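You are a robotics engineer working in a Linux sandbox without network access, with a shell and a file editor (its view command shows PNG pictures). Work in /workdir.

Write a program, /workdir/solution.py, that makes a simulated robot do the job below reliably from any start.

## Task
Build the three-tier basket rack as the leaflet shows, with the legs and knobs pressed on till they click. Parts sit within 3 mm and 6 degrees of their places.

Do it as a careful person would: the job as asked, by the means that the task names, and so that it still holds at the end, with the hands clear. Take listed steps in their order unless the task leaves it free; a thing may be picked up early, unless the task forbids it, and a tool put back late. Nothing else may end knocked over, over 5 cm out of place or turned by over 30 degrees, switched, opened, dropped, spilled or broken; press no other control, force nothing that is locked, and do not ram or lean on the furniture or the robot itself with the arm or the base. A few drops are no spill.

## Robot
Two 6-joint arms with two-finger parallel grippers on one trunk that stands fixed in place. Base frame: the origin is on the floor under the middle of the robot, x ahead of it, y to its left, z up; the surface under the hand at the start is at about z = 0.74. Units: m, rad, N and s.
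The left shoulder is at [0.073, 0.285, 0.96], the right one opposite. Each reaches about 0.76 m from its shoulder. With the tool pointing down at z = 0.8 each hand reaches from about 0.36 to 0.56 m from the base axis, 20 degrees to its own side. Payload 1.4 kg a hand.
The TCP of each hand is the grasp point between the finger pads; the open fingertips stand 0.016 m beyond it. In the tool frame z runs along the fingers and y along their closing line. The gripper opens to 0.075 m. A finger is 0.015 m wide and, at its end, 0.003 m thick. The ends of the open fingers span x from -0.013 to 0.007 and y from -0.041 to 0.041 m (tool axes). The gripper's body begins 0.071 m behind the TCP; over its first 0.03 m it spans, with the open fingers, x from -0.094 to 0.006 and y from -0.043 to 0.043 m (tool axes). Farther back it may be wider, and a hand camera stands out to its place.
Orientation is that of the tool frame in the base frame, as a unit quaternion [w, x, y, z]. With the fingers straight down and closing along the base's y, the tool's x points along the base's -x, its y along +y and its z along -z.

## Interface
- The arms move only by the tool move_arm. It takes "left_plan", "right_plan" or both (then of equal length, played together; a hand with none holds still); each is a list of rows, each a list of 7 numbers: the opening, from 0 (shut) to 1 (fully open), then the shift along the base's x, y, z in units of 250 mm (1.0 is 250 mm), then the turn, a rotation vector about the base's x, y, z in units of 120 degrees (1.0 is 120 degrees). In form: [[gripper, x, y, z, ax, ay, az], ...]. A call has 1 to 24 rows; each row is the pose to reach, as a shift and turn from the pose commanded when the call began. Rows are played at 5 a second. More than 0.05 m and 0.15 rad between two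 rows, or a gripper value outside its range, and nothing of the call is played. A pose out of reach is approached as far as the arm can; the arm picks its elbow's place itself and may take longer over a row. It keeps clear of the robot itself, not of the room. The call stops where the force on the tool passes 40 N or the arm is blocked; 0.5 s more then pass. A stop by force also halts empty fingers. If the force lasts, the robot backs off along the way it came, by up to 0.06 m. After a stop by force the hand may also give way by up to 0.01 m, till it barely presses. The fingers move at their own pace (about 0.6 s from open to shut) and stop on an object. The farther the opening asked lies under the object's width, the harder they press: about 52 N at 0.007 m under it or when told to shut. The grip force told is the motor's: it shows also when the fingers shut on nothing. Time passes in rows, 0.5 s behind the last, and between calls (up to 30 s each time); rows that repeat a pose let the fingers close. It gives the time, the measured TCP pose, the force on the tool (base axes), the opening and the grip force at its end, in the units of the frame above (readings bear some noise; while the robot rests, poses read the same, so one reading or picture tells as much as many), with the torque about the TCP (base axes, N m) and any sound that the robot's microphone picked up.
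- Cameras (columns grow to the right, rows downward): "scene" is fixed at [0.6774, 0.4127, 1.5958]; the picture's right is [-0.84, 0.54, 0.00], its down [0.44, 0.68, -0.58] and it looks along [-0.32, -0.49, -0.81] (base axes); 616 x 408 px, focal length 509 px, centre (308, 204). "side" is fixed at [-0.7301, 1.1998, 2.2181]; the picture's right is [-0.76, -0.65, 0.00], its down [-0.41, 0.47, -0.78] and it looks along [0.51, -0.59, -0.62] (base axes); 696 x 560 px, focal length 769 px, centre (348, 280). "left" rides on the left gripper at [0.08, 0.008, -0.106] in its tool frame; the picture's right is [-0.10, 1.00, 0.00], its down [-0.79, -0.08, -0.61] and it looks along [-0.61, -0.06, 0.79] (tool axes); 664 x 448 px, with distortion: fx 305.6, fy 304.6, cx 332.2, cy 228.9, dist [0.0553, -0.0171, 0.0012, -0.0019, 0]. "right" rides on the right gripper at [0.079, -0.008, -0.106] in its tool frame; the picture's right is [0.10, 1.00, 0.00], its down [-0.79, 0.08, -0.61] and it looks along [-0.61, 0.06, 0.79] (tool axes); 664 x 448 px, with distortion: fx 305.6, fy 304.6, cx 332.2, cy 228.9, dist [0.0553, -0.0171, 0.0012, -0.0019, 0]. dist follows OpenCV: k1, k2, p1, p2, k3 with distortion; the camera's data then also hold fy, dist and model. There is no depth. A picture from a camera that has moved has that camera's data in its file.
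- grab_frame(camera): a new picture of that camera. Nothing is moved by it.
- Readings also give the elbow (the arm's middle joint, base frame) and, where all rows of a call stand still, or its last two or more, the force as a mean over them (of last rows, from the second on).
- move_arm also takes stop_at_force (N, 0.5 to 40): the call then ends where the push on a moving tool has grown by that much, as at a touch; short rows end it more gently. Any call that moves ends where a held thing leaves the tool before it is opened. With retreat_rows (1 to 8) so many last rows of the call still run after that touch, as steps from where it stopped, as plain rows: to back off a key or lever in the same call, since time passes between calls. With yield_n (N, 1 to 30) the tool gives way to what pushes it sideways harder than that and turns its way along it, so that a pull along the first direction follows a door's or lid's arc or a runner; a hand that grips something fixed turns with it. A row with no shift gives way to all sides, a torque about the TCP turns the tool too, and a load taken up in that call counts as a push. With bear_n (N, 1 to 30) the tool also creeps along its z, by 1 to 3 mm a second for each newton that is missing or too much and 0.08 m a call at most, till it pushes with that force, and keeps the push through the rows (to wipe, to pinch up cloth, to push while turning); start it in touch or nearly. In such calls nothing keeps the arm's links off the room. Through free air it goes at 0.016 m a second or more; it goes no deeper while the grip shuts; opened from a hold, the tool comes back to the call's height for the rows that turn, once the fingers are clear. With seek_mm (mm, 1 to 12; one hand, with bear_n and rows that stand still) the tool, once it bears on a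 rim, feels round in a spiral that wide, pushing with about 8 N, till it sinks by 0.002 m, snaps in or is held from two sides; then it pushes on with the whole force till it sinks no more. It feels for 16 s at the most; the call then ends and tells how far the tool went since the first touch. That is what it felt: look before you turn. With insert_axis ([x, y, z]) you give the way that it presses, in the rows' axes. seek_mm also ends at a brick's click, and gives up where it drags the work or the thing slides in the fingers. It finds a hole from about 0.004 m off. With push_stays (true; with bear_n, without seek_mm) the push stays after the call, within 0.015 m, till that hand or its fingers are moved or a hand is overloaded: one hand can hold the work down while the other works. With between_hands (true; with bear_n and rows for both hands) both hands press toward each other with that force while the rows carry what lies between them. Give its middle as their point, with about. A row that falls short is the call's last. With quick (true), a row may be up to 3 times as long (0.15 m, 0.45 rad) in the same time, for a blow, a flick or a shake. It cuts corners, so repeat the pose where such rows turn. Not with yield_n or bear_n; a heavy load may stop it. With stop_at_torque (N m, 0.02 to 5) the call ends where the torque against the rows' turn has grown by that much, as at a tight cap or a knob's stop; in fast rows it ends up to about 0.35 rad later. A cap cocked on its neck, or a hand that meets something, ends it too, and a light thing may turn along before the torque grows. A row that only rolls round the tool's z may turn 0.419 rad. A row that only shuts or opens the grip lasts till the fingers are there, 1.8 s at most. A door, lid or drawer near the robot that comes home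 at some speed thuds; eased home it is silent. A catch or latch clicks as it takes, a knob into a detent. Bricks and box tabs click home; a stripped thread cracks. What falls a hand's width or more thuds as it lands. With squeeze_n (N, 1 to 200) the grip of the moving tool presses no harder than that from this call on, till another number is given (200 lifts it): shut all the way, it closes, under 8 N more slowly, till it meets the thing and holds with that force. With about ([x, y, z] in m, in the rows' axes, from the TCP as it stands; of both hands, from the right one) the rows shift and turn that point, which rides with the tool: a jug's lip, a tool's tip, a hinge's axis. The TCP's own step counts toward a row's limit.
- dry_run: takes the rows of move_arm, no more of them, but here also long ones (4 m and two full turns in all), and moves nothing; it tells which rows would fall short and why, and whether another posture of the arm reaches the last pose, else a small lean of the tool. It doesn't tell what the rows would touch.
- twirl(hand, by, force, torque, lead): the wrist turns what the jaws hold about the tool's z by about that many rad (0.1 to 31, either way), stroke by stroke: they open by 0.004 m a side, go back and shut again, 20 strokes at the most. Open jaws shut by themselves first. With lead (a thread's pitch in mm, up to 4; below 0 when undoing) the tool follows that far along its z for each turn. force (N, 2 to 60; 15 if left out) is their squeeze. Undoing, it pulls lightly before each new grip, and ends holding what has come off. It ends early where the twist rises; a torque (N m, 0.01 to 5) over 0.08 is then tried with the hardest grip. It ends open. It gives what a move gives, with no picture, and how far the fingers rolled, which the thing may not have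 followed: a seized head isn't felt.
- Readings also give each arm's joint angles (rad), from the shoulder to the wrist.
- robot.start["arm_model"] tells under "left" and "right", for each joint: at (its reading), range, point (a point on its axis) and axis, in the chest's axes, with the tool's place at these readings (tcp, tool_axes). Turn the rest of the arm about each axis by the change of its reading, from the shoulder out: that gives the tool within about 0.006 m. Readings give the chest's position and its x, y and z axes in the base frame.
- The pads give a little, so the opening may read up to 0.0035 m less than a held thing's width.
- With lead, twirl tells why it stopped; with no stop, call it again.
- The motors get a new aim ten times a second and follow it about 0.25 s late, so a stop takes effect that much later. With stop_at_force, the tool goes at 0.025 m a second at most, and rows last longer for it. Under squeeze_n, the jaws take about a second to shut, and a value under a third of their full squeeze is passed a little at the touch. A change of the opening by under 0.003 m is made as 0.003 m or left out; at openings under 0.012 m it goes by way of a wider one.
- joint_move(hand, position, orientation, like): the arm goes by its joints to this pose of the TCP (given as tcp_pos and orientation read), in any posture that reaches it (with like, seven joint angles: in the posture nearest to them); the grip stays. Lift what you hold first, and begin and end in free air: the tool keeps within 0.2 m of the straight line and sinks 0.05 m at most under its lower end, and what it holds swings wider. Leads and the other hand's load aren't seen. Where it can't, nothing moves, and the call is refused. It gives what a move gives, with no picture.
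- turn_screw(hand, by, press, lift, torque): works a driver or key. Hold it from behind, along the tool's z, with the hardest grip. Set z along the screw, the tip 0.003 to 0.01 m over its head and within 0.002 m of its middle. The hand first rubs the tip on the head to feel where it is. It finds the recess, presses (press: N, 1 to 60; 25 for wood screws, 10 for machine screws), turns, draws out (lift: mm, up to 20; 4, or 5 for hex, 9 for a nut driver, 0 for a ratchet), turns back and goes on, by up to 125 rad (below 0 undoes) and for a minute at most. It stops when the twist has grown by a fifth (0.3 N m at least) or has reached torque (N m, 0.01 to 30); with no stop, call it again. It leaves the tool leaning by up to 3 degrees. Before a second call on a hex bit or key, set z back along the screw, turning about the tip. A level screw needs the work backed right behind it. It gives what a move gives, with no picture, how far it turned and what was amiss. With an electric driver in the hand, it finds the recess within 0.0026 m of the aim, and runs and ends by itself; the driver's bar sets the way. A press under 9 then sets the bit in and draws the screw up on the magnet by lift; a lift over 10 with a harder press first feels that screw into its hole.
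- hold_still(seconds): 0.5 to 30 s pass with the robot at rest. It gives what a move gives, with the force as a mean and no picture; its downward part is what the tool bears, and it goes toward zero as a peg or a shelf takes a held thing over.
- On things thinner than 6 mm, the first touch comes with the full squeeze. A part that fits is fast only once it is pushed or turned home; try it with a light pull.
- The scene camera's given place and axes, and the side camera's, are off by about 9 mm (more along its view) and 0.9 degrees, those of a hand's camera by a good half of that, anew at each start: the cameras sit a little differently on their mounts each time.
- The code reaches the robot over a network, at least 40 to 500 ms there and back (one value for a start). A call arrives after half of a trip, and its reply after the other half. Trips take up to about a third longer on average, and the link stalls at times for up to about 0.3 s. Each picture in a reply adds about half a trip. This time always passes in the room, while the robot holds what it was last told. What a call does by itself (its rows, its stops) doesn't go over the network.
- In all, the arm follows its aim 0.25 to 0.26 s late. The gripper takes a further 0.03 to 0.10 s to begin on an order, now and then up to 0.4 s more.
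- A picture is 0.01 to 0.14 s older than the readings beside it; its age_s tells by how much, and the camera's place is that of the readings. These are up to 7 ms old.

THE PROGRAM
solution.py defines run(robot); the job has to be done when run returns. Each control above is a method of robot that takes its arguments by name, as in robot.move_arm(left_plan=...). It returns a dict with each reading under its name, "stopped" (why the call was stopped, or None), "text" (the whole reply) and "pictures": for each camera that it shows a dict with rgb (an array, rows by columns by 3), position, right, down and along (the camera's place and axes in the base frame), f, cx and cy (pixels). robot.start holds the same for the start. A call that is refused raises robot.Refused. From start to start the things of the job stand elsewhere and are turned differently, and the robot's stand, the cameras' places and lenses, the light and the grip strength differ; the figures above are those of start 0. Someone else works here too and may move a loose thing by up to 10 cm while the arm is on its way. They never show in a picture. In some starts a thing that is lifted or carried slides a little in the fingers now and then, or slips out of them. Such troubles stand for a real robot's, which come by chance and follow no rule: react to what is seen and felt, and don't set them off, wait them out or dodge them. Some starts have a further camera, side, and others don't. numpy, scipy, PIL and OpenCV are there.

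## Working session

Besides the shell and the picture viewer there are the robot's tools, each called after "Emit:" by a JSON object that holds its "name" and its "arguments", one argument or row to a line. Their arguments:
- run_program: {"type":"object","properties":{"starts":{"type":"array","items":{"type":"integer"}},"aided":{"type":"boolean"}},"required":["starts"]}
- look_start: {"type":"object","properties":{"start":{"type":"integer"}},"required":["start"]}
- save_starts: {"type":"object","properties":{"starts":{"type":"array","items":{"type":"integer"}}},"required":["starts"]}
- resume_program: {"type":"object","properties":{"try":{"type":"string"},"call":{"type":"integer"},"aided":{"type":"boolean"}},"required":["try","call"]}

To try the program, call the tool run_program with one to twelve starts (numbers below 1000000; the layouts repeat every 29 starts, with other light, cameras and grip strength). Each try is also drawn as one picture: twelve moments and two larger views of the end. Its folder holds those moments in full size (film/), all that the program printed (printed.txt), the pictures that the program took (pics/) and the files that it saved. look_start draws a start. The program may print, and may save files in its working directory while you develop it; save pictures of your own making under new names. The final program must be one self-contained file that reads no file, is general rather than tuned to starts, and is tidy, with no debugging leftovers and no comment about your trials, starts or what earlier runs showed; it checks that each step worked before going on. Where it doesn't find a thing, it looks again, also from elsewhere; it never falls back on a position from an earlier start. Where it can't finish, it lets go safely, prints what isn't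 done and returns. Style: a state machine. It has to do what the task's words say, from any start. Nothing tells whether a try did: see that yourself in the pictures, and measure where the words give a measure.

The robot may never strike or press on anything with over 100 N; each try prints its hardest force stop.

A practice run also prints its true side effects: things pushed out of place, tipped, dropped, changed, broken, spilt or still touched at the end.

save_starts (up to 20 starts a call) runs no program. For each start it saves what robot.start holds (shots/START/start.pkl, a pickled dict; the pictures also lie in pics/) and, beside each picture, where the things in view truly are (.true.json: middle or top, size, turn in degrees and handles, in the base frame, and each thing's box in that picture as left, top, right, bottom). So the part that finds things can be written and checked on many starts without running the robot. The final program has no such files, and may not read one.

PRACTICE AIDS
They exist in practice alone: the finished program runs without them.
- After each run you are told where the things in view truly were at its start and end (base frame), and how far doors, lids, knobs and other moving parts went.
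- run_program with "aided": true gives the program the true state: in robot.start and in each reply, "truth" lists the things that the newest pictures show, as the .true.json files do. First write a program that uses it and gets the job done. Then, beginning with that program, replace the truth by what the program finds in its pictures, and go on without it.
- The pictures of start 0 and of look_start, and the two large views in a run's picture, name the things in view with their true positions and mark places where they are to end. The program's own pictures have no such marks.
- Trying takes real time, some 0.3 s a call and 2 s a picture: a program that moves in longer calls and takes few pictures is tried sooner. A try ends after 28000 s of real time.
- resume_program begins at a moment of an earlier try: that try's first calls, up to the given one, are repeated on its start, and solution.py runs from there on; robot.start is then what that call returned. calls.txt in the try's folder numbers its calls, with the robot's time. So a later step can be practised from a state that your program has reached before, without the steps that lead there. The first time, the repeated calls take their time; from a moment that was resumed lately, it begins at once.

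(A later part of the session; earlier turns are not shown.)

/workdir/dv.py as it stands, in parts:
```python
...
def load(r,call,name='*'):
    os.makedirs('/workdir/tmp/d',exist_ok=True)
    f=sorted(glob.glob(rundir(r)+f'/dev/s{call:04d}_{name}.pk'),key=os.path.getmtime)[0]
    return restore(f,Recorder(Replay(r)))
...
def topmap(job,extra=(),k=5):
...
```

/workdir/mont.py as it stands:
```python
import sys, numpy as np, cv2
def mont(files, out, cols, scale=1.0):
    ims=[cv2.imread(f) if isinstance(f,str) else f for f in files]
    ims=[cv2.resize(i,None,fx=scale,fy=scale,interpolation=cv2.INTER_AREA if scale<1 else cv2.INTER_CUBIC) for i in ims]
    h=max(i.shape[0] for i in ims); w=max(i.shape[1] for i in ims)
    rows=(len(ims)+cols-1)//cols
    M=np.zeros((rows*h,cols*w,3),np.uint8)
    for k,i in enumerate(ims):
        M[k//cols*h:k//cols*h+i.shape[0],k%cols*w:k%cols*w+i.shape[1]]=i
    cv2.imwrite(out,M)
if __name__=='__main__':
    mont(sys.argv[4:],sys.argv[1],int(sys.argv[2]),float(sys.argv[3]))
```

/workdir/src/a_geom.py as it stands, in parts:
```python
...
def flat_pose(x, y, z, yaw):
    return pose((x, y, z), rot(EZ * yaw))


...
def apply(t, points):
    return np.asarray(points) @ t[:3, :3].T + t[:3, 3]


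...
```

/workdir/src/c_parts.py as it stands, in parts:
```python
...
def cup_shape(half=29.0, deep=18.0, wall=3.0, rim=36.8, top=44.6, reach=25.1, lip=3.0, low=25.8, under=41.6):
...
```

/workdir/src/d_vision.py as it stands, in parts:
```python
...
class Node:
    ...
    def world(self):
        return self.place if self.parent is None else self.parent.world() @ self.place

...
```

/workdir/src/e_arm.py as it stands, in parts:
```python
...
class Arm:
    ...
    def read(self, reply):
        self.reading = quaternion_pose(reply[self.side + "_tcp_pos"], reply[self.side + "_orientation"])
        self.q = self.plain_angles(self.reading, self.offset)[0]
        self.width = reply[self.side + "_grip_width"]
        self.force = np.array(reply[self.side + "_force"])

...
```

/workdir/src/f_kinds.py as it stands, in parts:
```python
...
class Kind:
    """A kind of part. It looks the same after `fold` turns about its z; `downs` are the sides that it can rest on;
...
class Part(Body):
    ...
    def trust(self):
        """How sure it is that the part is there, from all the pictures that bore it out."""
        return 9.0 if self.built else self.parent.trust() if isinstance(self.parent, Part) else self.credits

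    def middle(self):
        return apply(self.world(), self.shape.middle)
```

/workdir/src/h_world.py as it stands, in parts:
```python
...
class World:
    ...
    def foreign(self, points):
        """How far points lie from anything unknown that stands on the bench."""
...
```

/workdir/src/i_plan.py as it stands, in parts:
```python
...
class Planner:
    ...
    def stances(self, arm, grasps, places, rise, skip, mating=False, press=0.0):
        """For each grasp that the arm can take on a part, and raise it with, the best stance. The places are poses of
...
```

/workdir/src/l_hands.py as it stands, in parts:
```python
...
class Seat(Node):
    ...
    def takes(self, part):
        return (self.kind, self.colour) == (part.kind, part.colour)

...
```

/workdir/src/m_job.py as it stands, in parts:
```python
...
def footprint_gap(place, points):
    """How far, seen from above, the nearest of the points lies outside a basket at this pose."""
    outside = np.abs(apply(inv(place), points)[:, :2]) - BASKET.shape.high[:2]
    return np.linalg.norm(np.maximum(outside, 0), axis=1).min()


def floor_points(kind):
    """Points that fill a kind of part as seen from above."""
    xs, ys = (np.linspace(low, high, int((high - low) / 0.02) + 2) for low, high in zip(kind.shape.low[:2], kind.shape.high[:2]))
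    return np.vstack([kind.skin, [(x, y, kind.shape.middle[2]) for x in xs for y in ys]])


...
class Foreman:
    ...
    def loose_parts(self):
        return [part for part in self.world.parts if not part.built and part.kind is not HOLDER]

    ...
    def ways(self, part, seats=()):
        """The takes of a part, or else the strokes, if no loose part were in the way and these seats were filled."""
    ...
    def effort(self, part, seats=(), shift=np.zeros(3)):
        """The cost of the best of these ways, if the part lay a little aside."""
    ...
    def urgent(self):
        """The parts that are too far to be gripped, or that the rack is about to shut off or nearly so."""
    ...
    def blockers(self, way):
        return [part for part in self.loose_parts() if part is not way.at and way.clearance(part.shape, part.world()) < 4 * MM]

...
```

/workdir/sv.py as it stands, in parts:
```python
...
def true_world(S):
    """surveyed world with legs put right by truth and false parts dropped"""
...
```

```bash
cd /workdir && cat sim.py dv.py t35.py pl.sh lg.sh; cat src/z_dev.py
```

```text
exec(open('sv.py').read())
import io
SR=np.random.default_rng(0)
def draw(self,arm,path,opening,shake):
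    arm.q=np.array(path[-1]); arm.aim=arm.q-arm.sag
    if opening is not None and not arm.held: arm.opening=arm.width=min(opening,OPEN)
    arm.update(); ST['len']+=length_of(path)
Rig.draw=draw
def grip(self,arm,opening): arm.opening=arm.width=opening
Rig.grip=grip
def push(self,arm,q,point,force,shake=0): self.clicks+=np.linalg.norm(force)>10
Rig.push=push
Rig.look=lambda self,arm:None
_close=Hands.close
def close(self,arm,part,grasp,place):
    self.rig.grip=lambda a,o: setattr(a,'width',grasp.width); _close(self,arm,part,grasp,place); del self.rig.grip
Hands.close=close
Hands.find_held=lambda s,v,a:True
Hands.sight=lambda s,a,seat=None,held=True:None
Hands.peek=lambda s,a,seat:None
Hands.check=lambda s,a,p,seat:True
Scout.focus=lambda s,a,p,l=0:None
def search(s):
    for p in s.world.parts: p.credits=1
Scout.search=search
Scout.observe=lambda s,v,f=None:None
class OK: edges=score=shown=1
locate=lambda *a:OK
_rake=Hands.rake
def rake(self,stroke):
    part=stroke.at; _rake(self,stroke)
    d=(stroke.tools[2]-stroke.tools[1])[:3,3]*SR.uniform(0.5,0.9)
    m=part.middle(); part.place=pose(m+d)@flat_pose(0,0,0,SR.normal(0,0.2))@pose(-m)@part.place; part.credits=1; self.world.parts.append(part)
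Hands.rake=rake
ST={}
def perturb(job,n):
    W=job.world
    for _ in range(n):
        p=job.foreman.loose_parts()[SR.integers(len(job.foreman.loose_parts()))]; old=p.place
        for _ in range(100):
            a=SR.uniform(0,6.28); m=apply(old,p.shape.middle); p.place=pose(m+SR.uniform(.03,.1)*np.array([math.cos(a),math.sin(a),0]))@flat_pose(0,0,0,SR.normal(0,0.5))@pose(-m)@old
            pts=apply(p.place,floor_points(p.kind))
            if W.bare(pts).all() and pts[:,0].min()>W.near and min(np.linalg.norm((p.middle()-a.foot)[:2]) for a in W.arms)<.69 and all(cdist(pts[:,:2],apply(o.world(),floor_points(o.kind))[:,:2]).min()>.014 for o in W.parts if o is not p): break
        else: p.place=old
def simulate(S,seed=0,verbose=False):
    global SR,print
    job=true_world(S); SR=np.random.default_rng(seed+S); job.looks=0; job.troubles=job.detours=0
    if seed: perturb(job,4)
    RANDOM.bit_generator.state=np.random.default_rng(seed).bit_generator.state
    ST.update(len=0); out=io.StringIO(); DEV['log']=out; t0=time.process_time()
    say=print; print=lambda *a: log('PRINT',*a)
    import signal
    def late(*a): raise TimeoutError
    signal.signal(signal.SIGALRM,late); signal.alarm(int(os.environ.get('CAP',270)))
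    try: job.run(job.decide)
    except Exception: log('CRASH',traceback.format_exc())
    signal.alarm(0); print=say; L=out.getvalue().split('\n'); open(f'tmp/sim_{S}_{seed}.txt','w').write(out.getvalue())
    P=[l for l in L if ' PLAN ' in l]; pr=[l.split('PRINT ')[1] for l in L if 'PRINT' in l]
    mx=max([float(x[1:]) for l in P if 'SEAT' in l for x in l.split('SEAT')[1].split()[1:2]]+[0])
    print(S,seed,'site',job.foreman.site.place[:2,3],'aside',sum(' spot ' in l for l in P)-1,'rake',sum('RAKE' in l for l in P),'pass',sum('pass' in l for l in P),'maxput',mx,f'cpu {time.process_time()-t0:.0f}','CRASH'*('CRASH' in out.getvalue()),[p[:60] for p in dict.fromkeys(pr) if p!='The rack is built.'],flush=True)
    return job
if __name__=='__main__':
    for S in eval(sys.argv[1]): simulate(S,int(sys.argv[2]) if len(sys.argv)>2 else 0)
import pickle,glob,time,os,sys
for f in sorted(glob.glob('/workdir/src/[a-w]_*.py'))+['/workdir/src/z_dev.py']: exec(compile(open(f).read(),f,'exec'))
sys.path.insert(0,'/workdir')
from mont import mont
def rundir(r): return sorted(glob.glob(f'/workdir/runs/{r}*'),key=len)[0]
def replies(r):
    out={}
    with open(rundir(r)+'/dev/replies.pk','rb') as f:
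        while True:
            try: n,name,kw,rep=pickle.load(f)
            except EOFError: return out
            out[n]=(name,kw,rep)
class Replay:
    def __init__(s,r):
        s.rep=replies(r); s.start=pickle.load(open(rundir(r)+'/dev/start.pk','rb')); s.Refused=Exception
    def __getattr__(s,name):
        def call(**kw):
            if DEV['calls'] not in s.rep: raise SystemExit('replay over')
            n,k,rep=s.rep[DEV['calls']]
            if n!=name or (name=='grab_frame' and k!=kw): raise SystemExit(f'replay diverged at {DEV["calls"]}: {n} vs {name}')
            return dict(rep,pictures={c:dict(p,rgb=cv2.imdecode(p['rgb'],1)) for c,p in rep['pictures'].items()})
        return call
def load(r,call,name='*'):
    os.makedirs('/workdir/tmp/d',exist_ok=True)
    f=sorted(glob.glob(rundir(r)+f'/dev/s{call:04d}_{name}.pk'),key=os.path.getmtime)[0]
    return restore(f,Recorder(Replay(r)))
def scatter(pts,xr,yr,title='',size=(330,230)):
    im=np.full((size[1],size[0],3),255,np.uint8); P=lambda x,y:(int((x-xr[0])/(xr[1]-xr[0])*size[0]),int((yr[1]-y)/(yr[1]-yr[0])*size[1]))
    for y in np.linspace(*yr,7)[1:-1]: cv2.line(im,P(xr[0],y),P(xr[1],y),(225,225,225),1); cv2.putText(im,f'{y:.3g}',P(xr[0],y),0,.35,(0,0,0),1)
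    for x in np.linspace(*xr,5)[1:-1]: cv2.putText(im,f'{x:.2g}',(P(x,0)[0],size[1]-3),0,.35,(0,0,0),1)
    C=dict(r=(0,0,255),b=(255,0,0),g=(0,160,0),y=(0,200,220),k=(0,0,0))
    for x,y,c,m in pts: cv2.drawMarker(im,P(x,y),C[c],cv2.MARKER_DIAMOND if m else cv2.MARKER_TILTED_CROSS,6,1)
    cv2.putText(im,title,(40,12),0,.4,(0,0,0),1); cv2.rectangle(im,(0,0),(size[0]-1,size[1]-1),(0,0,0),1); return im
def pic(r,call,R={}):
    if r not in R: R.clear(); R[r]=replies(r)
    return cv2.imdecode(list(R[r][call][2]['pictures'].values())[0]['rgb'],1)[...,::-1].copy()
def topmap(job,extra=(),k=5):
    W=job.world; h=np.logical_and.accumulate(W.unknown,2).sum(2)
    im=np.full(h.shape+(3,),255,np.uint8); im[W.cleanness<=0]=(200,230,255); im[h>0]=np.stack([200-h*9]*3,-1)[h>0]
    im=cv2.resize(im[::-1,::-1],None,fx=k,fy=k,interpolation=cv2.INTER_NEAREST)
    P=lambda p:np.stack([(BENCH_HIGH[1]-p[...,1])/CELL*k+k/2,(BENCH_HIGH[0]-p[...,0])/CELL*k+k/2],-1).astype(np.int32)
    C=dict(green=(0,160,0),yellow=(0,200,230),red=(0,0,220),blue=(255,0,0),white=(255,0,255),black=(0,0,0),wood=(40,90,150))
    for b in W.bodies(): cv2.polylines(im,[cv2.convexHull(P(apply(b.world(),b.shape.corners)))],True,C[b.colour],1)
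    cv2.polylines(im,[cv2.convexHull(P(apply(job.foreman.site.world(),BASKET.shape.corners)))],True,(255,255,0),1)
    for a in W.arms: cv2.circle(im,tuple(int(v) for v in P(a.foot)),int(.6/CELL*k),(200,200,0),1)
    cv2.line(im,tuple(int(v) for v in P(np.array([W.near,1]))),tuple(int(v) for v in P(np.array([W.near,-1]))),(0,128,0),1)
    for p in extra: cv2.circle(im,tuple(int(v) for v in P(np.asarray(p))),2,(0,0,255),-1)
    return im
import re
def events(pat,runs):
    out=[]
    for d in sorted(glob.glob(f'/workdir/runs/{runs}')):
        for l in open(d+'/log.txt'):
            if re.search(pat,l): out.append((os.path.basename(d),int(l[1:].split()[0]),l.strip()))
    return out
_RC={}
class CachedReplay(Replay):
    def __init__(s,r):
        if r not in _RC: _RC.clear(); _RC[r]=Replay(r)
        s.__dict__.update(_RC[r].__dict__)
def rerun(r,call,quiet=True):
    """run again the state that was active at this call; returns job, last view, exception"""
    fs=[f for f in sorted(glob.glob(rundir(r)+'/dev/s[0-9]*.pk'),key=lambda f:(os.path.basename(f)[:5],os.path.getmtime(f))) if int(os.path.basename(f)[1:5])<call]
    job,state=restore(fs[-1],Recorder(CachedReplay(r))); views=[]; look=job.rig.look
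    def spy(arm):
        v=look(arm); v.fixed=v.world(); views.append(v); return v
    job.rig.look=spy; import io; DEV['log']=io.StringIO() if quiet else None; err=None
    try: state()
    except (Trouble,SystemExit) as e: err=e
    job.text=DEV['log'].getvalue() if quiet else ''; DEV['log']=None
    return job,views,err
def crop(v,bodies,centre,others=(),half=60,size=200,text=''):
    u=v.project(apply(inv(v.world()),centre)); s=size/2/half
    M=np.array([[s,0,size/2-s*u[0]],[0,s,size/2-s*u[1]]]); im=cv2.warpAffine(v.rgb[...,::-1].astype(np.uint8),M,(size,size),flags=cv2.INTER_CUBIC)
    for b in bodies:
        for p in v.outline(b,list(others))[1][::2]: cv2.circle(im,tuple(int(x*16) for x in M@[*p,1]),9,(255,0,255),-1,cv2.LINE_AA,4)
    cv2.putText(im,text,(2,11),0,.38,(0,0,255),1,cv2.LINE_AA); return im
def sheet(ims,cols=6,path='/workdir/tmp/a.png'):
    ims=list(ims)+[np.zeros_like(ims[0])]*(-len(ims)%cols)
    cv2.imwrite(path,np.vstack([np.hstack(ims[k:k+cols]) for k in range(0,len(ims),cols)]))
exec(open('dv.py').read())
def rep(r,call,near):
    job,_=load(r,call,'decide'); F=job.foreman
    p=min(F.loose_parts(),key=lambda p:np.linalg.norm(p.middle()[:2]-near))
    print(r,call,p.kind.name,np.round(p.middle(),3),'trust',round(p.trust(),2),'effort',round(F.effort(p),2),'urgent',[(u.kind.name,np.round(u.middle()[:2],2)) for u in F.urgent()])
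    print('  gap',round(footprint_gap(F.site.world(),apply(p.world(),floor_points(p.kind)))*1e3),'takes',[(t.arm.side[0],round(t.cost,1)) for t in F.takes(p)[:5]],'free ways',[(type(t).__name__,t.arm.side[0],round(t.cost,1),[b.kind.name for b in F.blockers(t)]) for t in F.ways(p)[:4]])
    print('  move',F.move(p),'rake',F.rake(p,9),'clear',F.clear_way(p,2))
rep('028_start77',90,[.545,.077]); rep('028_start77',119,[.545,.077])
rep('028_start70',165,[.586,-.089]); rep('028_start70',230,[.55,-.089]);rep('028_start70',234,[.55,-.089])
#!/bin/bash
# pl.sh RUN from to : plans and troubles only
awk -v a=${2:-0} -v b=${3:-99999} '{n=substr($1,2)+0} n>=a && n<=b' runs/$1/log.txt | grep -E "PLAN|RAKE|PRINT|site|missing|raked" | sed 's/array//g; s/  */ /g; s/\[ /[/g; s/ [0-9]*s [0-9]*c\]/]/; s/grasp.*//; s/PLAN //; s/white //; s/\. / /g; s/\.\]/]/g; s/-> pass.*->/-> P ->/; s/stopped in row.*//' | awk '/missing/{m++; next} {if(m) print "   searches x" m; m=0; print}' | cut -c1-120
#!/bin/bash
# lg.sh RUN [from-call] [to-call]
awk -v a=${2:-0} -v b=${3:-99999} '{n=substr($1,2)+0} n>=a && n<=b' runs/$1*/log.txt | grep -v "  sag \|STATE \|blocking \[\]" | sed 's/array//g; s/  */ /g; s/\[ /[/g; s/ [0-9]*c\]/]/' | cut -c1-${W:-190}


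# ---------------------------------------------------------------- DEV
import pickle, gzip, os, time, sys, traceback, glob
np.set_printoptions(precision=2, suppress=True, linewidth=170)
S6 = np.array([1e3] * 3 + [57.3] * 3)
DEV = dict(calls=0, t0=time.time(), log=None, replies=[], simt=0.0, shown=0)


def log(*a):
    line = f"[{DEV['calls']} {DEV['simt']:.0f}s {time.process_time():.0f}c] " + " ".join(str(x) for x in a)
    if DEV["log"]:
        DEV["log"].write(line + "\n"); DEV["log"].flush()
    else:
        print(line)


def describe(plan):
    def one(s):
        return f"{s.arm.side[0]} c{s.cost:.1f} at{s.tool[:3,3]*1e3//1} tilt{angle_between(-EZ,s.tool[:3,2])/DEG:.0f}"
    g = plan.take.grasp
    if not plan.put:
        t = plan.take
        return log("PLAN RAKE", t.at.kind.name, t.at.middle()[:2] * 1e3 // 1, one(t), f"roll{t.q[5]/DEG:.0f} pull{np.linalg.norm(t.tools[2]-t.tools[1])*1e3:.0f} beyond{np.linalg.norm((apply(t.tool,EZ*.014)-t.at.middle())[:2])*1e3:.0f}")
    log("PLAN", plan.take.at.colour, plan.take.at.kind.name, one(plan.take), "->", "pass " + one(plan.give) + " " + one(plan.receive) + " ->" if plan.give else "",
        "SEAT" if plan.put.at.parent else "spot", one(plan.put), "grasp", g.tool[:3, 3] * 1e3 // 1, g.tool[:3, 2])


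def drawn(v, bodies, s=1.5, others=()):
    im = cv2.resize(v.rgb[..., ::-1].astype(np.uint8), None, fx=s, fy=s, interpolation=cv2.INTER_CUBIC)
    for b in bodies:
        P, u, n, o = v.outline(b, list(bodies) + list(others))
        for p, k in zip(u, o):
            cv2.circle(im, (int(((p[0] + .5) * s - .5) * 16), int(((p[1] + .5) * s - .5) * 16)), 11, (255, 0, 255) if k else (255, 255, 0), -1, cv2.LINE_AA, 4)
    return im


def show(view, bodies, others=()):
    if DEV.get("dir"):
        DEV["shown"] += 1
        cv2.imwrite(f"{DEV['dir']}/v{DEV['calls']:04d}_{DEV['shown']}.jpg", drawn(view, bodies, 1.5, others))


def constants():
    out = {"TRUNK": TRUNK, "PALM": PALM}
    for k in (BASKET, DIVIDER, LEG, KNOB, CUP, HOLDER):
        out["K" + k.name] = k; out["S" + k.name] = k.shape
    return out


class Saver(pickle.Pickler):
    def persistent_id(self, obj):
        if isinstance(obj, Recorder): return "robot"
        if isinstance(obj, type) and obj.__module__ == Node.__module__: return "T" + obj.__name__
        if isinstance(obj, Grasp):
            for k in (BASKET, DIVIDER, LEG, KNOB, CUP):
                if any(obj is g for g in k.grasps): return ("G", k.name, obj.tool.tobytes(), obj.width)
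        if isinstance(obj, (Kind, Shape)):
            return next(n for n, c in constants().items() if c is obj)
        return None


class Loader(pickle.Unpickler):
    def persistent_load(self, pid):
        if pid == "robot": return self.robot
        if isinstance(pid, tuple):
            tool = np.frombuffer(pid[2]).reshape(4, 4).copy()
            return next((g for g in constants()["K" + pid[1]].grasps if np.allclose(g.tool, tool, atol=1e-6)), Grasp(tool, pid[3], 0))
        if pid[0] == "T" and pid != "TRUNK": return globals()[pid[1:]]
        return constants()[pid]


def checkpoint(job, state):
    log("STATE", state.__name__)
    if DEV.get("dir"):
        field, job.world.field = job.world.field, None
        pairs, job.mover.planner.pairs = job.mover.planner.pairs, {}
        with gzip.open(f"{DEV['dir']}/s{DEV['calls']:04d}_{state.__name__}.pk", "wb", 1) as f:
            Saver(f).dump((job, state.__name__, RANDOM.bit_generator.state, DEV["calls"]))
        job.world.field, job.mover.planner.pairs = field, pairs


def restore(path, robot):
    loader = Loader(gzip.open(path)); loader.robot = robot
    job, name, RANDOM.bit_generator.state, DEV["calls"] = loader.load()
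    for k, v in dict(stuck=[], reserved=[], costs={}).items(): job.foreman.__dict__.setdefault(k, v)
    for p in job.world.bodies(): p.__dict__.setdefault('moves', 0)
    return job, getattr(job, name)


class Recorder:
    def __init__(self, robot):
        self.robot, self.start = robot, robot.start
        self.Refused = getattr(robot, "Refused", Exception)

    def __getattr__(self, name):
        def call(**kw):
            DEV["calls"] += 1
            reply = getattr(self.robot, name)(**kw)
            DEV["simt"] = reply.get("time", DEV["simt"])
            if DEV.get("dir"):
                with open(f"{DEV['dir']}/replies.pk", "ab") as f:
                    light = dict(reply, pictures={c: dict(p, rgb=cv2.imencode(".png", p["rgb"], [cv2.IMWRITE_PNG_COMPRESSION, 1])[1]) for c, p in (reply.get("pictures") or {}).items()})
                    pickle.dump((DEV["calls"], name, kw, light), f)
            if name != "grab_frame":
                odd = [l for l in reply["text"].split("\n") if l.strip() and not l.startswith(("left_", "right_", "time", "chest", "left joints", "right joints", "stops so far"))]
                if odd: log("  TEXT", " | ".join(odd)[:400])
            return reply
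        return call


def run(robot):
    os.makedirs("dev", exist_ok=True)
    DEV["dir"] = "dev"; DEV["log"] = open("log.txt", "w")
    rec = Recorder(robot)
    pickle.dump(robot.start, open("dev/start.pk", "wb"))
    global print
    say = print
    print = lambda *a: (log("PRINT", *a), say(*a))
    try:
        if RESUME:
            job, state = restore(RESUME, rec)
            state = getattr(job, RESUME_STATE) if RESUME_STATE else state
        else:
            job = Job(rec); state = job.survey
        job.run(state)
    except SystemExit:
        pass
    except Exception:
        log(traceback.format_exc()); say(traceback.format_exc()[-600:])
    say("calls", DEV["calls"], "sim", DEV["simt"], "cpu", round(time.process_time()), "real", round(time.time() - DEV["t0"]))
```

```bash
cd /workdir && cat sv.py | head -60; cat > t36.py <<'EOF'
exec(open('sv.py').read())
for S in range(29):
    job=true_world(S); F=job.foreman
    rows=[]
    for p in F.loose_parts():
        r=min(np.linalg.norm((p.middle()-a.foot)[:2]) for a in job.world.arms)
        if r>0.62 and p.kind is not BASKET: rows.append(f"{p.kind.name}({p.middle()[0]*1e3:.0f},{p.middle()[1]*1e3:.0f}) r{r*1e3:.0f} e{F.effort(p):.1f}")
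    print(S,rows,flush=True)
EOF
timeout 550 python3 t36.py
```

```text
exec(open('dv.py').read())
import json
def surveyed(S):
    for run in ('022','021','020','019'):
        d=f'/workdir/runs/{run}_start{S}'
        if os.path.isdir(d):
            fs=sorted(glob.glob(d+'/dev/s*_take.pk'))
            if fs:
                n=os.path.basename(fs[0])[:5]; f=d+f'/dev/{n}_decide.pk'
            else: f=sorted(glob.glob(d+'/dev/s*_decide.pk'))[-1]
            return f
class NoRobot:
    start={}
def world_of(S): return restore(surveyed(S),NoRobot())[0]
def truth(S):
    out=[]
    for f in glob.glob(f'/workdir/shots/{S}/pics/*.true.json'):
        for t in json.load(open(f))['things']:
            if not any(t['name']==o['name'] and np.allclose(t['centre'],o['centre'],atol=2e-3) for o in out): out.append(t)
    return out
NAMES={'rack basket':'basket','basket divider':'divider','cutlery cup':'cup','rack leg':'leg','rack knob':'knob'}
def true_world(S):
    """surveyed world with legs put right by truth and false parts dropped"""
    job=world_of(S); W=job.world; T=truth(S)
    W.parts=[p for p in W.parts if p.trust()>=SURE or p.kind is HOLDER or (p.kind is KNOB and p.middle()[1]<0.3) or (p.kind is LEG and p.middle()[0]<0.76 and p.middle()[1]<0.5)]
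    legs=[t for t in T if t['name']=='rack leg']
    if len(legs)==8:
        W.parts=[p for p in W.parts if p.kind is not LEG]
        for t in legs:
            rest=LEG.rests[0]; y0=math.atan2(rest[1,2],rest[0,2])
            W.parts.append(Part(LEG,'white',flat_pose(*t['centre'][:2],TABLE,t['yaw']*DEG-y0)@rest))
    knobs=sorted((p for p in W.parts if p.kind is KNOB),key=lambda p:-p.trust())
    W.parts=[p for p in W.parts if p not in knobs[4:]]
    for p in W.parts: p.credits=1.0
    return job
0 []
1 []
2 []
3 []
4 []
5 ['cup(676,-219) r622 e0.9', 'leg(657,-61) r643 e1.4']
6 []
7 ['leg(609,1) r625 e1.3']
8 ['cup(681,-131) r644 e6.7', 'leg(695,14) r696 e6.9']
9 ['leg(649,-28) r649 e2.4']
10 ['cup(669,108) r638 e1.2', 'knob(676,-53) r664 e1.2']
11 ['leg(695,16) r696 e7.1']
12 []
13 ['cup(672,-111) r641 e0.8', 'knob(691,-256) r633 e0.9']
14 ['cup(620,-11) r630 e6.1', 'leg(708,-213) r654 e2.4']
15 []
16 ['cup(660,-21) r662 e6.7']
17 ['knob(727,-232) r670 e1.2']
18 ['leg(677,43) r668 e6.8', 'leg(657,-101) r629 e1.6', 'leg(677,-29) r674 e6.7']
19 []
20 ['leg(683,60) r668 e6.7', 'leg(652,-22) r654 e6.6']
21 []
22 []
23 ['knob(739,-161) r693 e6.9', 'leg(719,84) r693 e7.4', 'leg(742,-64) r722 e7.9']
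24 ['leg(720,425) r672 e6.7', 'leg(706,74) r684 e7.2']
25 ['leg(670,89) r646 e6.6']
26 []
27 ['leg(680,109) r649 e1.4']
28 []
```

```bash
cd /workdir && cat > t37.py <<'EOF'
exec(open('sv.py').read())
job=true_world(16); W=job.world; F=job.foreman; W.parts=[]; W.unknown[:]=False; W.field=None
arm=W.arms[1]
def reach(kind):
    out=[]
    for yaw in range(0,360,15):
        best=0
        for r in np.arange(0.72,0.56,-0.01):
            place=flat_pose(*(arm.foot[:2]+r*np.array([math.cos(.4),math.sin(.4)])),TABLE,yaw*DEG+.4)@kind.rests[0]
            st=F.planner.stances(arm,kind.grasps,place@kind.spins,0.02,[])
            if st and st[0].cost<3: best=r; break
        out.append(round(best*100))
    return out
def mk(p,depths=(3,)): return Kind("cup", cup_shape(), 1, [-EZ], p, depths)
base=[((0, -2, 25), EX, 58, 0), ((0, -16.5, 26), EY, 3, 0.1), ((0, -2, 11), EX, 58, 0.3), ((0, 0, 12), EY, 36, 0.3)]
print('base',len(CUP.grasps),reach(CUP))
for name,p in dict(across=[((0,-10,30),EX,58,0),((0,10,30),EX,58,0)],
    deep=[((x,0,18),EY,36,0) for x in (-20,20)],
    front=[((x,-16.5,30),EY,3,0) for x in (-14,14)],
    sides=[((x,y,30),EX,3,0) for x in (-27.5,27.5) for y in (-4,4)],
    hook=[((x,3.55,31),EY,43.1,0) for x in (-20,0,20)],
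    back=[((x,20.05,37),EY,10.1,0) for x in (-14,0,14)]).items():
    k=mk(p); print(name,len(k.grasps),reach(k),flush=True)
EOF
timeout 550 python3 t37.py
```

```text
base 172 [64, 63, 61, 63, 65, 66, 67, 66, 65, 63, 61, 63, 64, 64, 64, 63, 66, 67, 68, 68, 66, 63, 64, 64]
across 160 [0, 0, 61, 63, 66, 68, 68, 68, 66, 64, 60, 0, 0, 0, 61, 64, 67, 68, 69, 68, 67, 64, 60, 0]Traceback (most recent call last):
  File "/workdir/t37.py", line 23, in <module>
    k=mk(p); print(name,len(k.grasps),reach(k),flush=True)
                                      ~~~~~^^^
  File "/workdir/t37.py", line 10, in reach
    st=F.planner.stances(arm,kind.grasps,place@kind.spins,0.02,[])
  File "/workdir/src/i_plan.py", line 71, in stances
    tools = places[None] @ np.array([grasp.tool for grasp in grasps])[:, None]
            ~~~~~~~~~~~~~^~~~~~~~~~~~~~~~~~~~~~~~~~~~~~~~~~~~~~~~~~~~~~~~~~~~~
ValueError: matmul: Input operand 1 has a mismatch in its core dimension 0, with gufunc signature (n?,k),(k,m?)->(n?,m?) (size 0 is different from 4)
```

```bash
cd /workdir && sed -i 's/deep=\[((x,0,18)/deep=[((x,0,13)/; s/k=mk(p); print(name,len(k.grasps),reach(k),flush=True)/k=mk(p); print(name,len(k.grasps),reach(k) if k.grasps else None,flush=True)/' t37.py && timeout 550 python3 t37.py
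```

```text
base 172 [64, 63, 61, 63, 65, 66, 67, 66, 65, 63, 61, 63, 64, 64, 64, 63, 66, 67, 68, 68, 66, 63, 64, 64]
across 160 [0, 0, 61, 63, 66, 68, 68, 68, 66, 64, 60, 0, 0, 0, 61, 64, 67, 68, 69, 68, 67, 64, 60, 0]
deep 2 [0, 0, 0, 0, 0, 0, 0, 0, 0, 0, 0, 0, 0, 0, 0, 0, 0, 0, 0, 0, 0, 0, 0, 0]
front 0 None
sides 0 None
hook 240 [69, 69, 67, 64, 60, 0, 0, 0, 61, 64, 67, 69, 69, 69, 67, 64, 60, 0, 0, 0, 61, 64, 67, 69]
back 22 [70, 70, 69, 67, 63, 57, 0, 57, 63, 67, 69, 70, 70, 69, 67, 64, 60, 0, 0, 0, 59, 64, 67, 69]
```

```bash
cd /workdir && cat t34.py; grep -h "stopped" runs/028_start*/log.txt | grep TEXT | cut -c1-330; ./pl.sh 028_start74 | head -90
```

```text
exec(open('dv.py').read())
for r,c,l in events('TEXT stopped','02[3-8]*'):
    R=CachedReplay(r).rep; job,_=load(r,0,'survey') if 0 else (None,None)
    st=CachedReplay(r).start
    name,kw,rep=R[c]; side='right' if 'right_plan' in kw else 'left'
    a=Arm(side,st); a.read(rep); q=a.q
    J=a.jacobian(q); s=np.linalg.svd(np.vstack([J[:3],J[3:]*0.1]))[1]
    Ji=np.linalg.inv(J.T)[:3]
    print(r,c,side,np.round(rep[side+'_tcp_pos'],3),'q',np.round(q,2),'F/Nm',np.round(np.linalg.norm(Ji,axis=0),0),'F',rep[side+'_force'],l.split('stopped in')[1][:8],len(kw[side+'_plan']))
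[61 163s 26c]   TEXT stopped in row 5 (right hand): the force on the tool passed its limit at 40 N (the readings are from after the stop); the commanded pose is now the measured one
[89 237s 31c]   TEXT stopped in row 5 (right hand): the force on the tool passed its limit at 40 N (the readings are from after the stop); the commanded pose is now the measured one
[643 1620s 115c]   TEXT stopped in row 5 (right hand): the force on the tool passed its limit at 40 N (the readings are from after the stop); the commanded pose is now the measured one
[644 1623s 115c]   TEXT stopped in row 10 (right hand): the force on the tool passed its limit at 40 N (the readings are from after the stop); the commanded pose is now the measured one
[647 1628s 116c]   TEXT stopped in row 3 (right hand): the force on the tool passed its limit at 40 N (the readings are from after the stop); the commanded pose is now the measured one
[649 1632s 116c]   TEXT stopped in row 4 (right hand): the force on the tool passed its limit at 40 N (the readings are from after the stop); the commanded pose is now the measured one
[27] site [0.46 -0.08] 90.0
[27] leg l c0.7 at[478 66 760] tilt0 -> spot l c0.7 at[538 215 760] tilt0 
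[42] green basket r c0.4 at[397 -78 772] tilt9 -> spot r c0.4 at[457 17 772] tilt9 
[57] RAKE cup [662 -18] r c3.8 at[699 0 772] tilt44 roll100 pull60 beyond51
[62] PRINT the right arm was stopped: 
   searches x1
[66] RAKE cup [662 -21] r c3.9 at[698 -4 772] tilt50 roll-64 pull60 beyond51
[74] raked [3.32 2.29 6.4 0.19 -1.16 0.11] [7 3.4 -2 ]
[76] RAKE cup [657 -20] r c3.8 at[693 -3 772] tilt47 roll-64 pull60 beyond50
[79] PRINT the cup can't be made out where it was
   searches x1
[82] RAKE cup [663 -19] r c4.3 at[699 -3 772] tilt50 roll70 pull60 beyond51
[87] PRINT the cup can't be made out where it was
[87] RAKE cup [661 18] r c4.0 at[638 5 774] tilt29 roll-93 pull60 beyond19
[90] PRINT the right arm was stopped: 
   searches x1
[93] RAKE cup [646 10] r c3.9 at[623 -2 774] tilt26 roll99 pull60 beyond19
[99] raked [-0.73 1.11 0.02 0.06 0.35 -0.07] [7.8 3.1 -2 ]
   searches x2
[107] RAKE cup [611 -16] r c3.4 at[641 0 787] tilt32 roll99 pull60 beyond42
[114] raked [8.2 4.74 11.83 1.23 -2.26 -0.28] [5.7 3.3 0.6]
   searches x1
[119] RAKE cup [568 -39] r c5.4 at[581 -32 784] tilt56 roll-64 pull16 beyond26
[126] raked [2.56 2.7 7.24 0.41 -0.85 0.02] [5.1 4.7 -4.2]
   searches x2
[134] divider r c0.4 at[361 -456 784] tilt9 -> SEAT r c0.3 at[457 -75 782] tilt9 
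[161] leg l c2.1 at[516 53 757] tilt36 -> P -> SEAT r c0.2 at[515 -167 823] tilt18 
[192] leg l c0.9 at[334 85 760] tilt27 -> SEAT l c1.2 at[510 16 834] tilt63 
[215] leg l c1.0 at[532 205 760] tilt27 -> SEAT l c1.2 at[387 -160 834] tilt63 
[236] leg l c1.1 at[361 258 760] tilt27 -> SEAT l c1.2 at[388 19 834] tilt63 
[257] blue cup r c0.8 at[433 -225 768] tilt18 -> spot r c0.4 at[407 -288 768] tilt18 
[270] yellow basket l c0.8 at[685 293 770] tilt45 -> SEAT l c0.9 at[454 15 871] tilt45 
[277] PRINT the basket has slid in the fingers
[277] yellow basket l c0.0 at[696 299 784] tilt45 -> SEAT l c0.6 at[459 15 863] tilt45 
[294] divider r c0.5 at[423 -487 784] tilt18 -> SEAT r c0.3 at[453 -78 883] tilt18 
[319] leg l c0.6 at[471 302 760] tilt0 -> P -> SEAT r c0.2 at[512 -169 934] tilt18 
[346] leg l c0.6 at[346 380 760] tilt0 -> P -> SEAT r c0.4 at[516 10 924] tilt36 
[378] leg l c0.7 at[421 165 760] tilt0 -> P -> SEAT r c0.2 at[397 12 934] tilt18 
[397] PRINT the leg has slid in the fingers
[397] leg r c0.0 at[402 17 976] tilt17 -> spot r c0.2 at[319 -275 803] tilt19 
[404] leg r c0.2 at[320 -273 782] tilt9 -> SEAT r c0.3 at[393 -167 925] tilt9 
[421] PRINT there is no way to bring a leg to its place
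   searches x1
[424] leg r c1.1 at[299 -10 760] tilt9 -> P -> SEAT l c0.2 at[395 14 934] tilt18 
[428] PRINT there is no room to grip the leg that way
[428] PRINT there is no way to bring a leg to its place
   searches x1
[431] PRINT there is no way to bring a leg to its place
   searches x1
[433] PRINT there is no way to bring a leg to its place
   searches x1
[436] PRINT there is no way to bring a leg to its place
   searches x1
[438] PRINT there is no way to bring a leg to its place
   searches x1
[441] PRINT there is no way to bring a leg to its place
   searches x1
[444] PRINT there is no way to bring a leg to its place
   searches x1
[447] PRINT there is no way to bring a leg to its place
   searches x1
[450] leg r c1.7 at[318 -12 760] tilt18 -> P -> SEAT l c0.4 at[394 15 939] tilt18 
[454] PRINT there is no room to grip the leg that way
[454] PRINT there is no way to bring a leg to its place
   searches x1
[459] leg r c2.8 at[299 -8 760] tilt9 -> spot r c0.6 at[330 -328 760] tilt9 
[476] leg r c1.2 at[314 -296 759] tilt36 -> SEAT r c1.0 at[389 6 937] tilt54 
[494] black knob r c0.8 at[630 -172 760] tilt27 -> spot r c0.7 at[312 14 760] tilt27 
[508] red basket r c0.6 at[569 -550 771] tilt27 -> SEAT r c0.6 at[450 -172 974] tilt27 
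[530] divider r c0.6 at[391 -470 783] tilt27 -> SEAT r c0.4 at[452 -80 984] tilt27 
[558] black knob r c0.7 at[312 15 760] tilt27 -> SEAT r c0.6 at[509 -172 1005] tilt27 
[575] black knob l c1.1 at[327 -193 758] tilt45 -> SEAT l c0.9 at[511 13 1003] tilt45 
[597] black knob r c0.7 at[515 -244 760] tilt27 -> SEAT r c0.6 at[390 8 1005] tilt27 
[618] black knob r c0.9 at[324 -81 759] tilt36 -> SEAT r c0.7 at[388 -172 1004] tilt36 
[636] blue cup r c0.6 at[406 -285 767] tilt36 -> SEAT r c1.4 at[453 50 971] tilt36 
[644] PRINT the right arm was stopped: 
[644] blue cup r c0.0 at[441 58 1015] tilt34 -> SEAT r c2.3 at[452 50 972] tilt36 
[650] PRINT the right arm was stopped: 
[650] blue cup r c0.0 at[444 56 984] tilt33 -> spot r c0.5 at[448 -294 768] tilt36 
[658] blue cup r c0.5 at[458 -300 766] tilt36 -> SEAT r c1.6 at[460 -193 969] tilt37 
[676] PRINT there is no way to bring a blue cup to its place
   searches x8
[701] PRINT no blue cup can be found
   searches x1
[704] PRINT there is no way to bring a blue cup to its place
   searches x4
[715] PRINT there is no way to bring a blue cup to its place
   searches x4
[727] PRINT there is no way to bring a blue cup to its place
   searches x3
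```

```bash
cd /workdir && ls runs/028_start74/dev | grep decide | tr '\n' ' '; cat > t35.py <<'EOF'
exec(open('dv.py').read())
def rep(r,call,near):
    job,_=load(r,call,'decide'); F=job.foreman
    p=min(F.loose_parts(),key=lambda p:np.linalg.norm(p.middle()[:2]-near))
    print(r,call,p.kind.name,np.round(p.middle(),3),'axis',np.round(p.world()[:3,2],2),'moves',p.moves,'trust',round(p.trust(),2),'effort',round(F.effort(p),2),'urgent',[(u.kind.name,np.round(u.middle()[:2],2)) for u in F.urgent()],'near',job.world.near,'foreign',job.world.foreign(p.middle()[None]))
    print('  gap',round(footprint_gap(F.site.world(),apply(p.world(),floor_points(p.kind)))*1e3),'takes',[(t.arm.side[0],round(t.cost,1)) for t in F.takes(p)[:5]],'free ways',[(type(t).__name__,t.arm.side[0],round(t.cost,1),[b.kind.name for b in F.blockers(t)]) for t in F.ways(p)[:4]])
    return job,p
if __name__=='__main__':
    for a in sys.argv[3:]: job,p=rep(sys.argv[1],int(a),eval(sys.argv[2]))
    cv2.imwrite('tmp/a.png',topmap(job,k=8))
EOF
python3 t35.py 028_start74 '[.299,-.01]' 161 257 319 378 421
```

```text
s0027_decide.pk s0042_decide.pk s0057_decide.pk s0062_decide.pk s0066_decide.pk s0076_decide.pk s0079_decide.pk s0082_decide.pk s0087_decide.pk s0090_decide.pk s0093_decide.pk s0101_decide.pk s0104_decide.pk s0107_decide.pk s0116_decide.pk s0119_decide.pk s0128_decide.pk s0130_decide.pk s0134_decide.pk s0161_decide.pk s0192_decide.pk s0215_decide.pk s0236_decide.pk s0257_decide.pk s0270_decide.pk s0277_decide.pk s0294_decide.pk s0319_decide.pk s0346_decide.pk s0378_decide.pk s0397_decide.pk s0404_decide.pk s0421_decide.pk s0424_decide.pk s0428_decide.pk s0431_decide.pk s0433_decide.pk s0436_decide.pk s0438_decide.pk s0441_decide.pk s0444_decide.pk s0447_decide.pk s0450_decide.pk s0454_decide.pk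 s0459_decide.pk s0476_decide.pk s0494_decide.pk s0508_decide.pk s0530_decide.pk s0558_decide.pk s0575_decide.pk s0597_decide.pk s0618_decide.pk s0636_decide.pk s0644_decide.pk s0650_decide.pk s0658_decide.pk s0676_decide.pk s0679_decide.pk s0682_decide.pk s0685_decide.pk s0688_decide.pk s0691_decide.pk s0694_decide.pk s0697_decide.pk s0701_decide.pk s0704_decide.pk s0706_decide.pk s0708_decide.pk s0711_decide.pk s0715_decide.pk s0717_decide.pk s0720_decide.pk s0723_decide.pk s0727_decide.pk s0730_decide.pk s0733_decide.pk s0737_decide.pk s0741_decide.pk s0743_decide.pk s0746_decide.pk s0749_decide.pk s0752_decide.pk s0754_decide.pk s0757_decide.pk s0760_decide.pk s0762_decide.pk s0764_decide.pk s0767_decide.pk s0770_decide.pk s0775_decide.pk s0779_decide.pk s0781_decide.pk s0783_decide.pk s0786_decide.pk s0789_decide.pk s0791_decide.pk s0794_decide.pk s0796_decide.pk s0799_decide.pk s0801_decide.pk s0805_decide.pk s0807_decide.pk s0810_decide.pk s0813_decide.pk s0816_decide.pk s0819_decide.pk s0822_decide.pk s0826_decide.pk s0829_decide.pk s0832_decide.pk s0834_decide.pk s0836_decide.pk s0840_decide.pk s0843_decide.pk s0846_decide.pk s0848_decide.pk s0851_decide.pk s0854_decide.pk s0856_decide.pk s0859_decide.pk s0862_decide.pk s0865_decide.pk s0868_decide.pk s0871_decide.pk s0874_decide.pk s0876_decide.pk s0879_decide.pk s0881_decide.pk 028_start74 161 leg [ 0.32 -0.01  0.75] axis [ 0.98 -0.19  0.  ] moves 0 trust 1.11 effort 0.57 urgent [('cup', array([ 0.56, -0.05])), ('leg', array([0.55, 0.05]))] near 0.2700000000000001 foreign [0.46]
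  gap 34 takes [('l', np.float64(0.6)), ('l', np.float64(0.6)), ('l', np.float64(0.6)), ('r', np.float64(0.6)), ('r', np.float64(0.6))] free ways [('Stance', 'l', np.float64(0.6), []), ('Stance', 'l', np.float64(0.6), []), ('Stance', 'l', np.float64(0.6), []), ('Stance', 'r', np.float64(0.6), [])]
028_start74 257 leg [ 0.32 -0.01  0.75] axis [ 0.98 -0.19  0.  ] moves 0 trust 1.11 effort 0.82 urgent [('cup', array([ 0.42, -0.24])), ('cup', array([ 0.56, -0.05]))] near 0.2700000000000001 foreign [0.46]
  gap 34 takes [('l', np.float64(0.8)), ('r', np.float64(0.8)), ('r', np.float64(0.9)), ('r', np.float64(0.9)), ('r', np.float64(0.9))] free ways [('Stance', 'l', np.float64(0.8), []), ('Stance', 'r', np.float64(0.8), []), ('Stance', 'r', np.float64(0.9), []), ('Stance', 'r', np.float64(0.9), [])]
028_start74 319 leg [ 0.32 -0.01  0.75] axis [ 0.98 -0.19  0.  ] moves 0 trust 1.11 effort 1.21 urgent [('cup', array([ 0.56, -0.05]))] near 0.2700000000000001 foreign [0.46]
  gap 34 takes [('r', np.float64(1.2)), ('r', np.float64(1.3))] free ways [('Stance', 'r', np.float64(1.2), []), ('Stance', 'r', np.float64(1.3), [])]
028_start74 378 leg [ 0.32 -0.01  0.75] axis [ 0.98 -0.19  0.  ] moves 0 trust 1.11 effort 1.08 urgent [('cup', array([ 0.56, -0.05]))] near 0.2700000000000001 foreign [0.46]
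  gap 35 takes [('r', np.float64(1.1)), ('r', np.float64(1.1))] free ways [('Stance', 'r', np.float64(1.1), []), ('Stance', 'r', np.float64(1.1), [])]
028_start74 421 leg [ 0.32 -0.01  0.75] axis [ 0.98 -0.19  0.  ] moves 0 trust 0.0 effort 1.01 urgent [('cup', array([ 0.56, -0.05]))] near 0.2700000000000001 foreign [0.46]
  gap 33 takes [] free ways [('Stroke', 'l', np.float64(3.0), []), ('Stroke', 'r', np.float64(3.0), []), ('Stroke', 'l', np.float64(3.1), []), ('Stroke', 'r', np.float64(3.1), [])]
```

```bash
cd /workdir && ls runs/028_start74 runs/028_start74/film | head -40; grep -c "can't be made out where it was" runs/02[2-8]*/log.txt | grep -v ":0"; grep "can't be made out where it was" runs/02[2-8]*/log.txt | cut -c1-110
```

```text
runs/028_start74:
calls.txt
dev
film
film.png
log.txt
pics
printed.txt
solution.py

runs/028_start74/film:
00_0s.png
01_55s.png
02_119s.png
03_192s.png
04_315s.png
05_495s.png
06_812s.png
07_1005s.png
08_1248s.png
09_1541s.png
10_1898s.png
11_2302s.png
runs/024_start31/log.txt:1
runs/024_start35/log.txt:2
runs/024_start37/log.txt:1
runs/024_start39/log.txt:1
runs/025_start52/log.txt:1
runs/027_start10/log.txt:1
runs/028_start67/log.txt:1
runs/028_start73/log.txt:1
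runs/028_start74/log.txt:2
runs/028_start76/log.txt:1
runs/028_start78/log.txt:1
runs/024_start31/log.txt:[331 820s 78c] PRINT the leg can't be made out where it was
runs/024_start35/log.txt:[169 410s 42c] PRINT the basket can't be made out where it was
runs/024_start35/log.txt:[318 780s 61c] PRINT the leg can't be made out where it was
runs/024_start37/log.txt:[50 134s 29c] PRINT the leg can't be made out where it was
runs/024_start39/log.txt:[270 561s 49c] PRINT the leg can't be made out where it was
runs/025_start52/log.txt:[145 320s 40c] PRINT the basket can't be made out where it was
runs/027_start10/log.txt:[43 105s 20c] PRINT the leg can't be made out where it was
runs/028_start67/log.txt:[46 114s 24c] PRINT the cup can't be made out where it was
runs/028_start73/log.txt:[288 664s 54c] PRINT the leg can't be made out where it was
runs/028_start74/log.txt:[79 208s 29c] PRINT the cup can't be made out where it was
runs/028_start74/log.txt:[87 232s 31c] PRINT the cup can't be made out where it was
runs/028_start76/log.txt:[129 279s 40c] PRINT the leg can't be made out where it was
runs/028_start78/log.txt:[36 88s 18c] PRINT the cup can't be made out where it was
```

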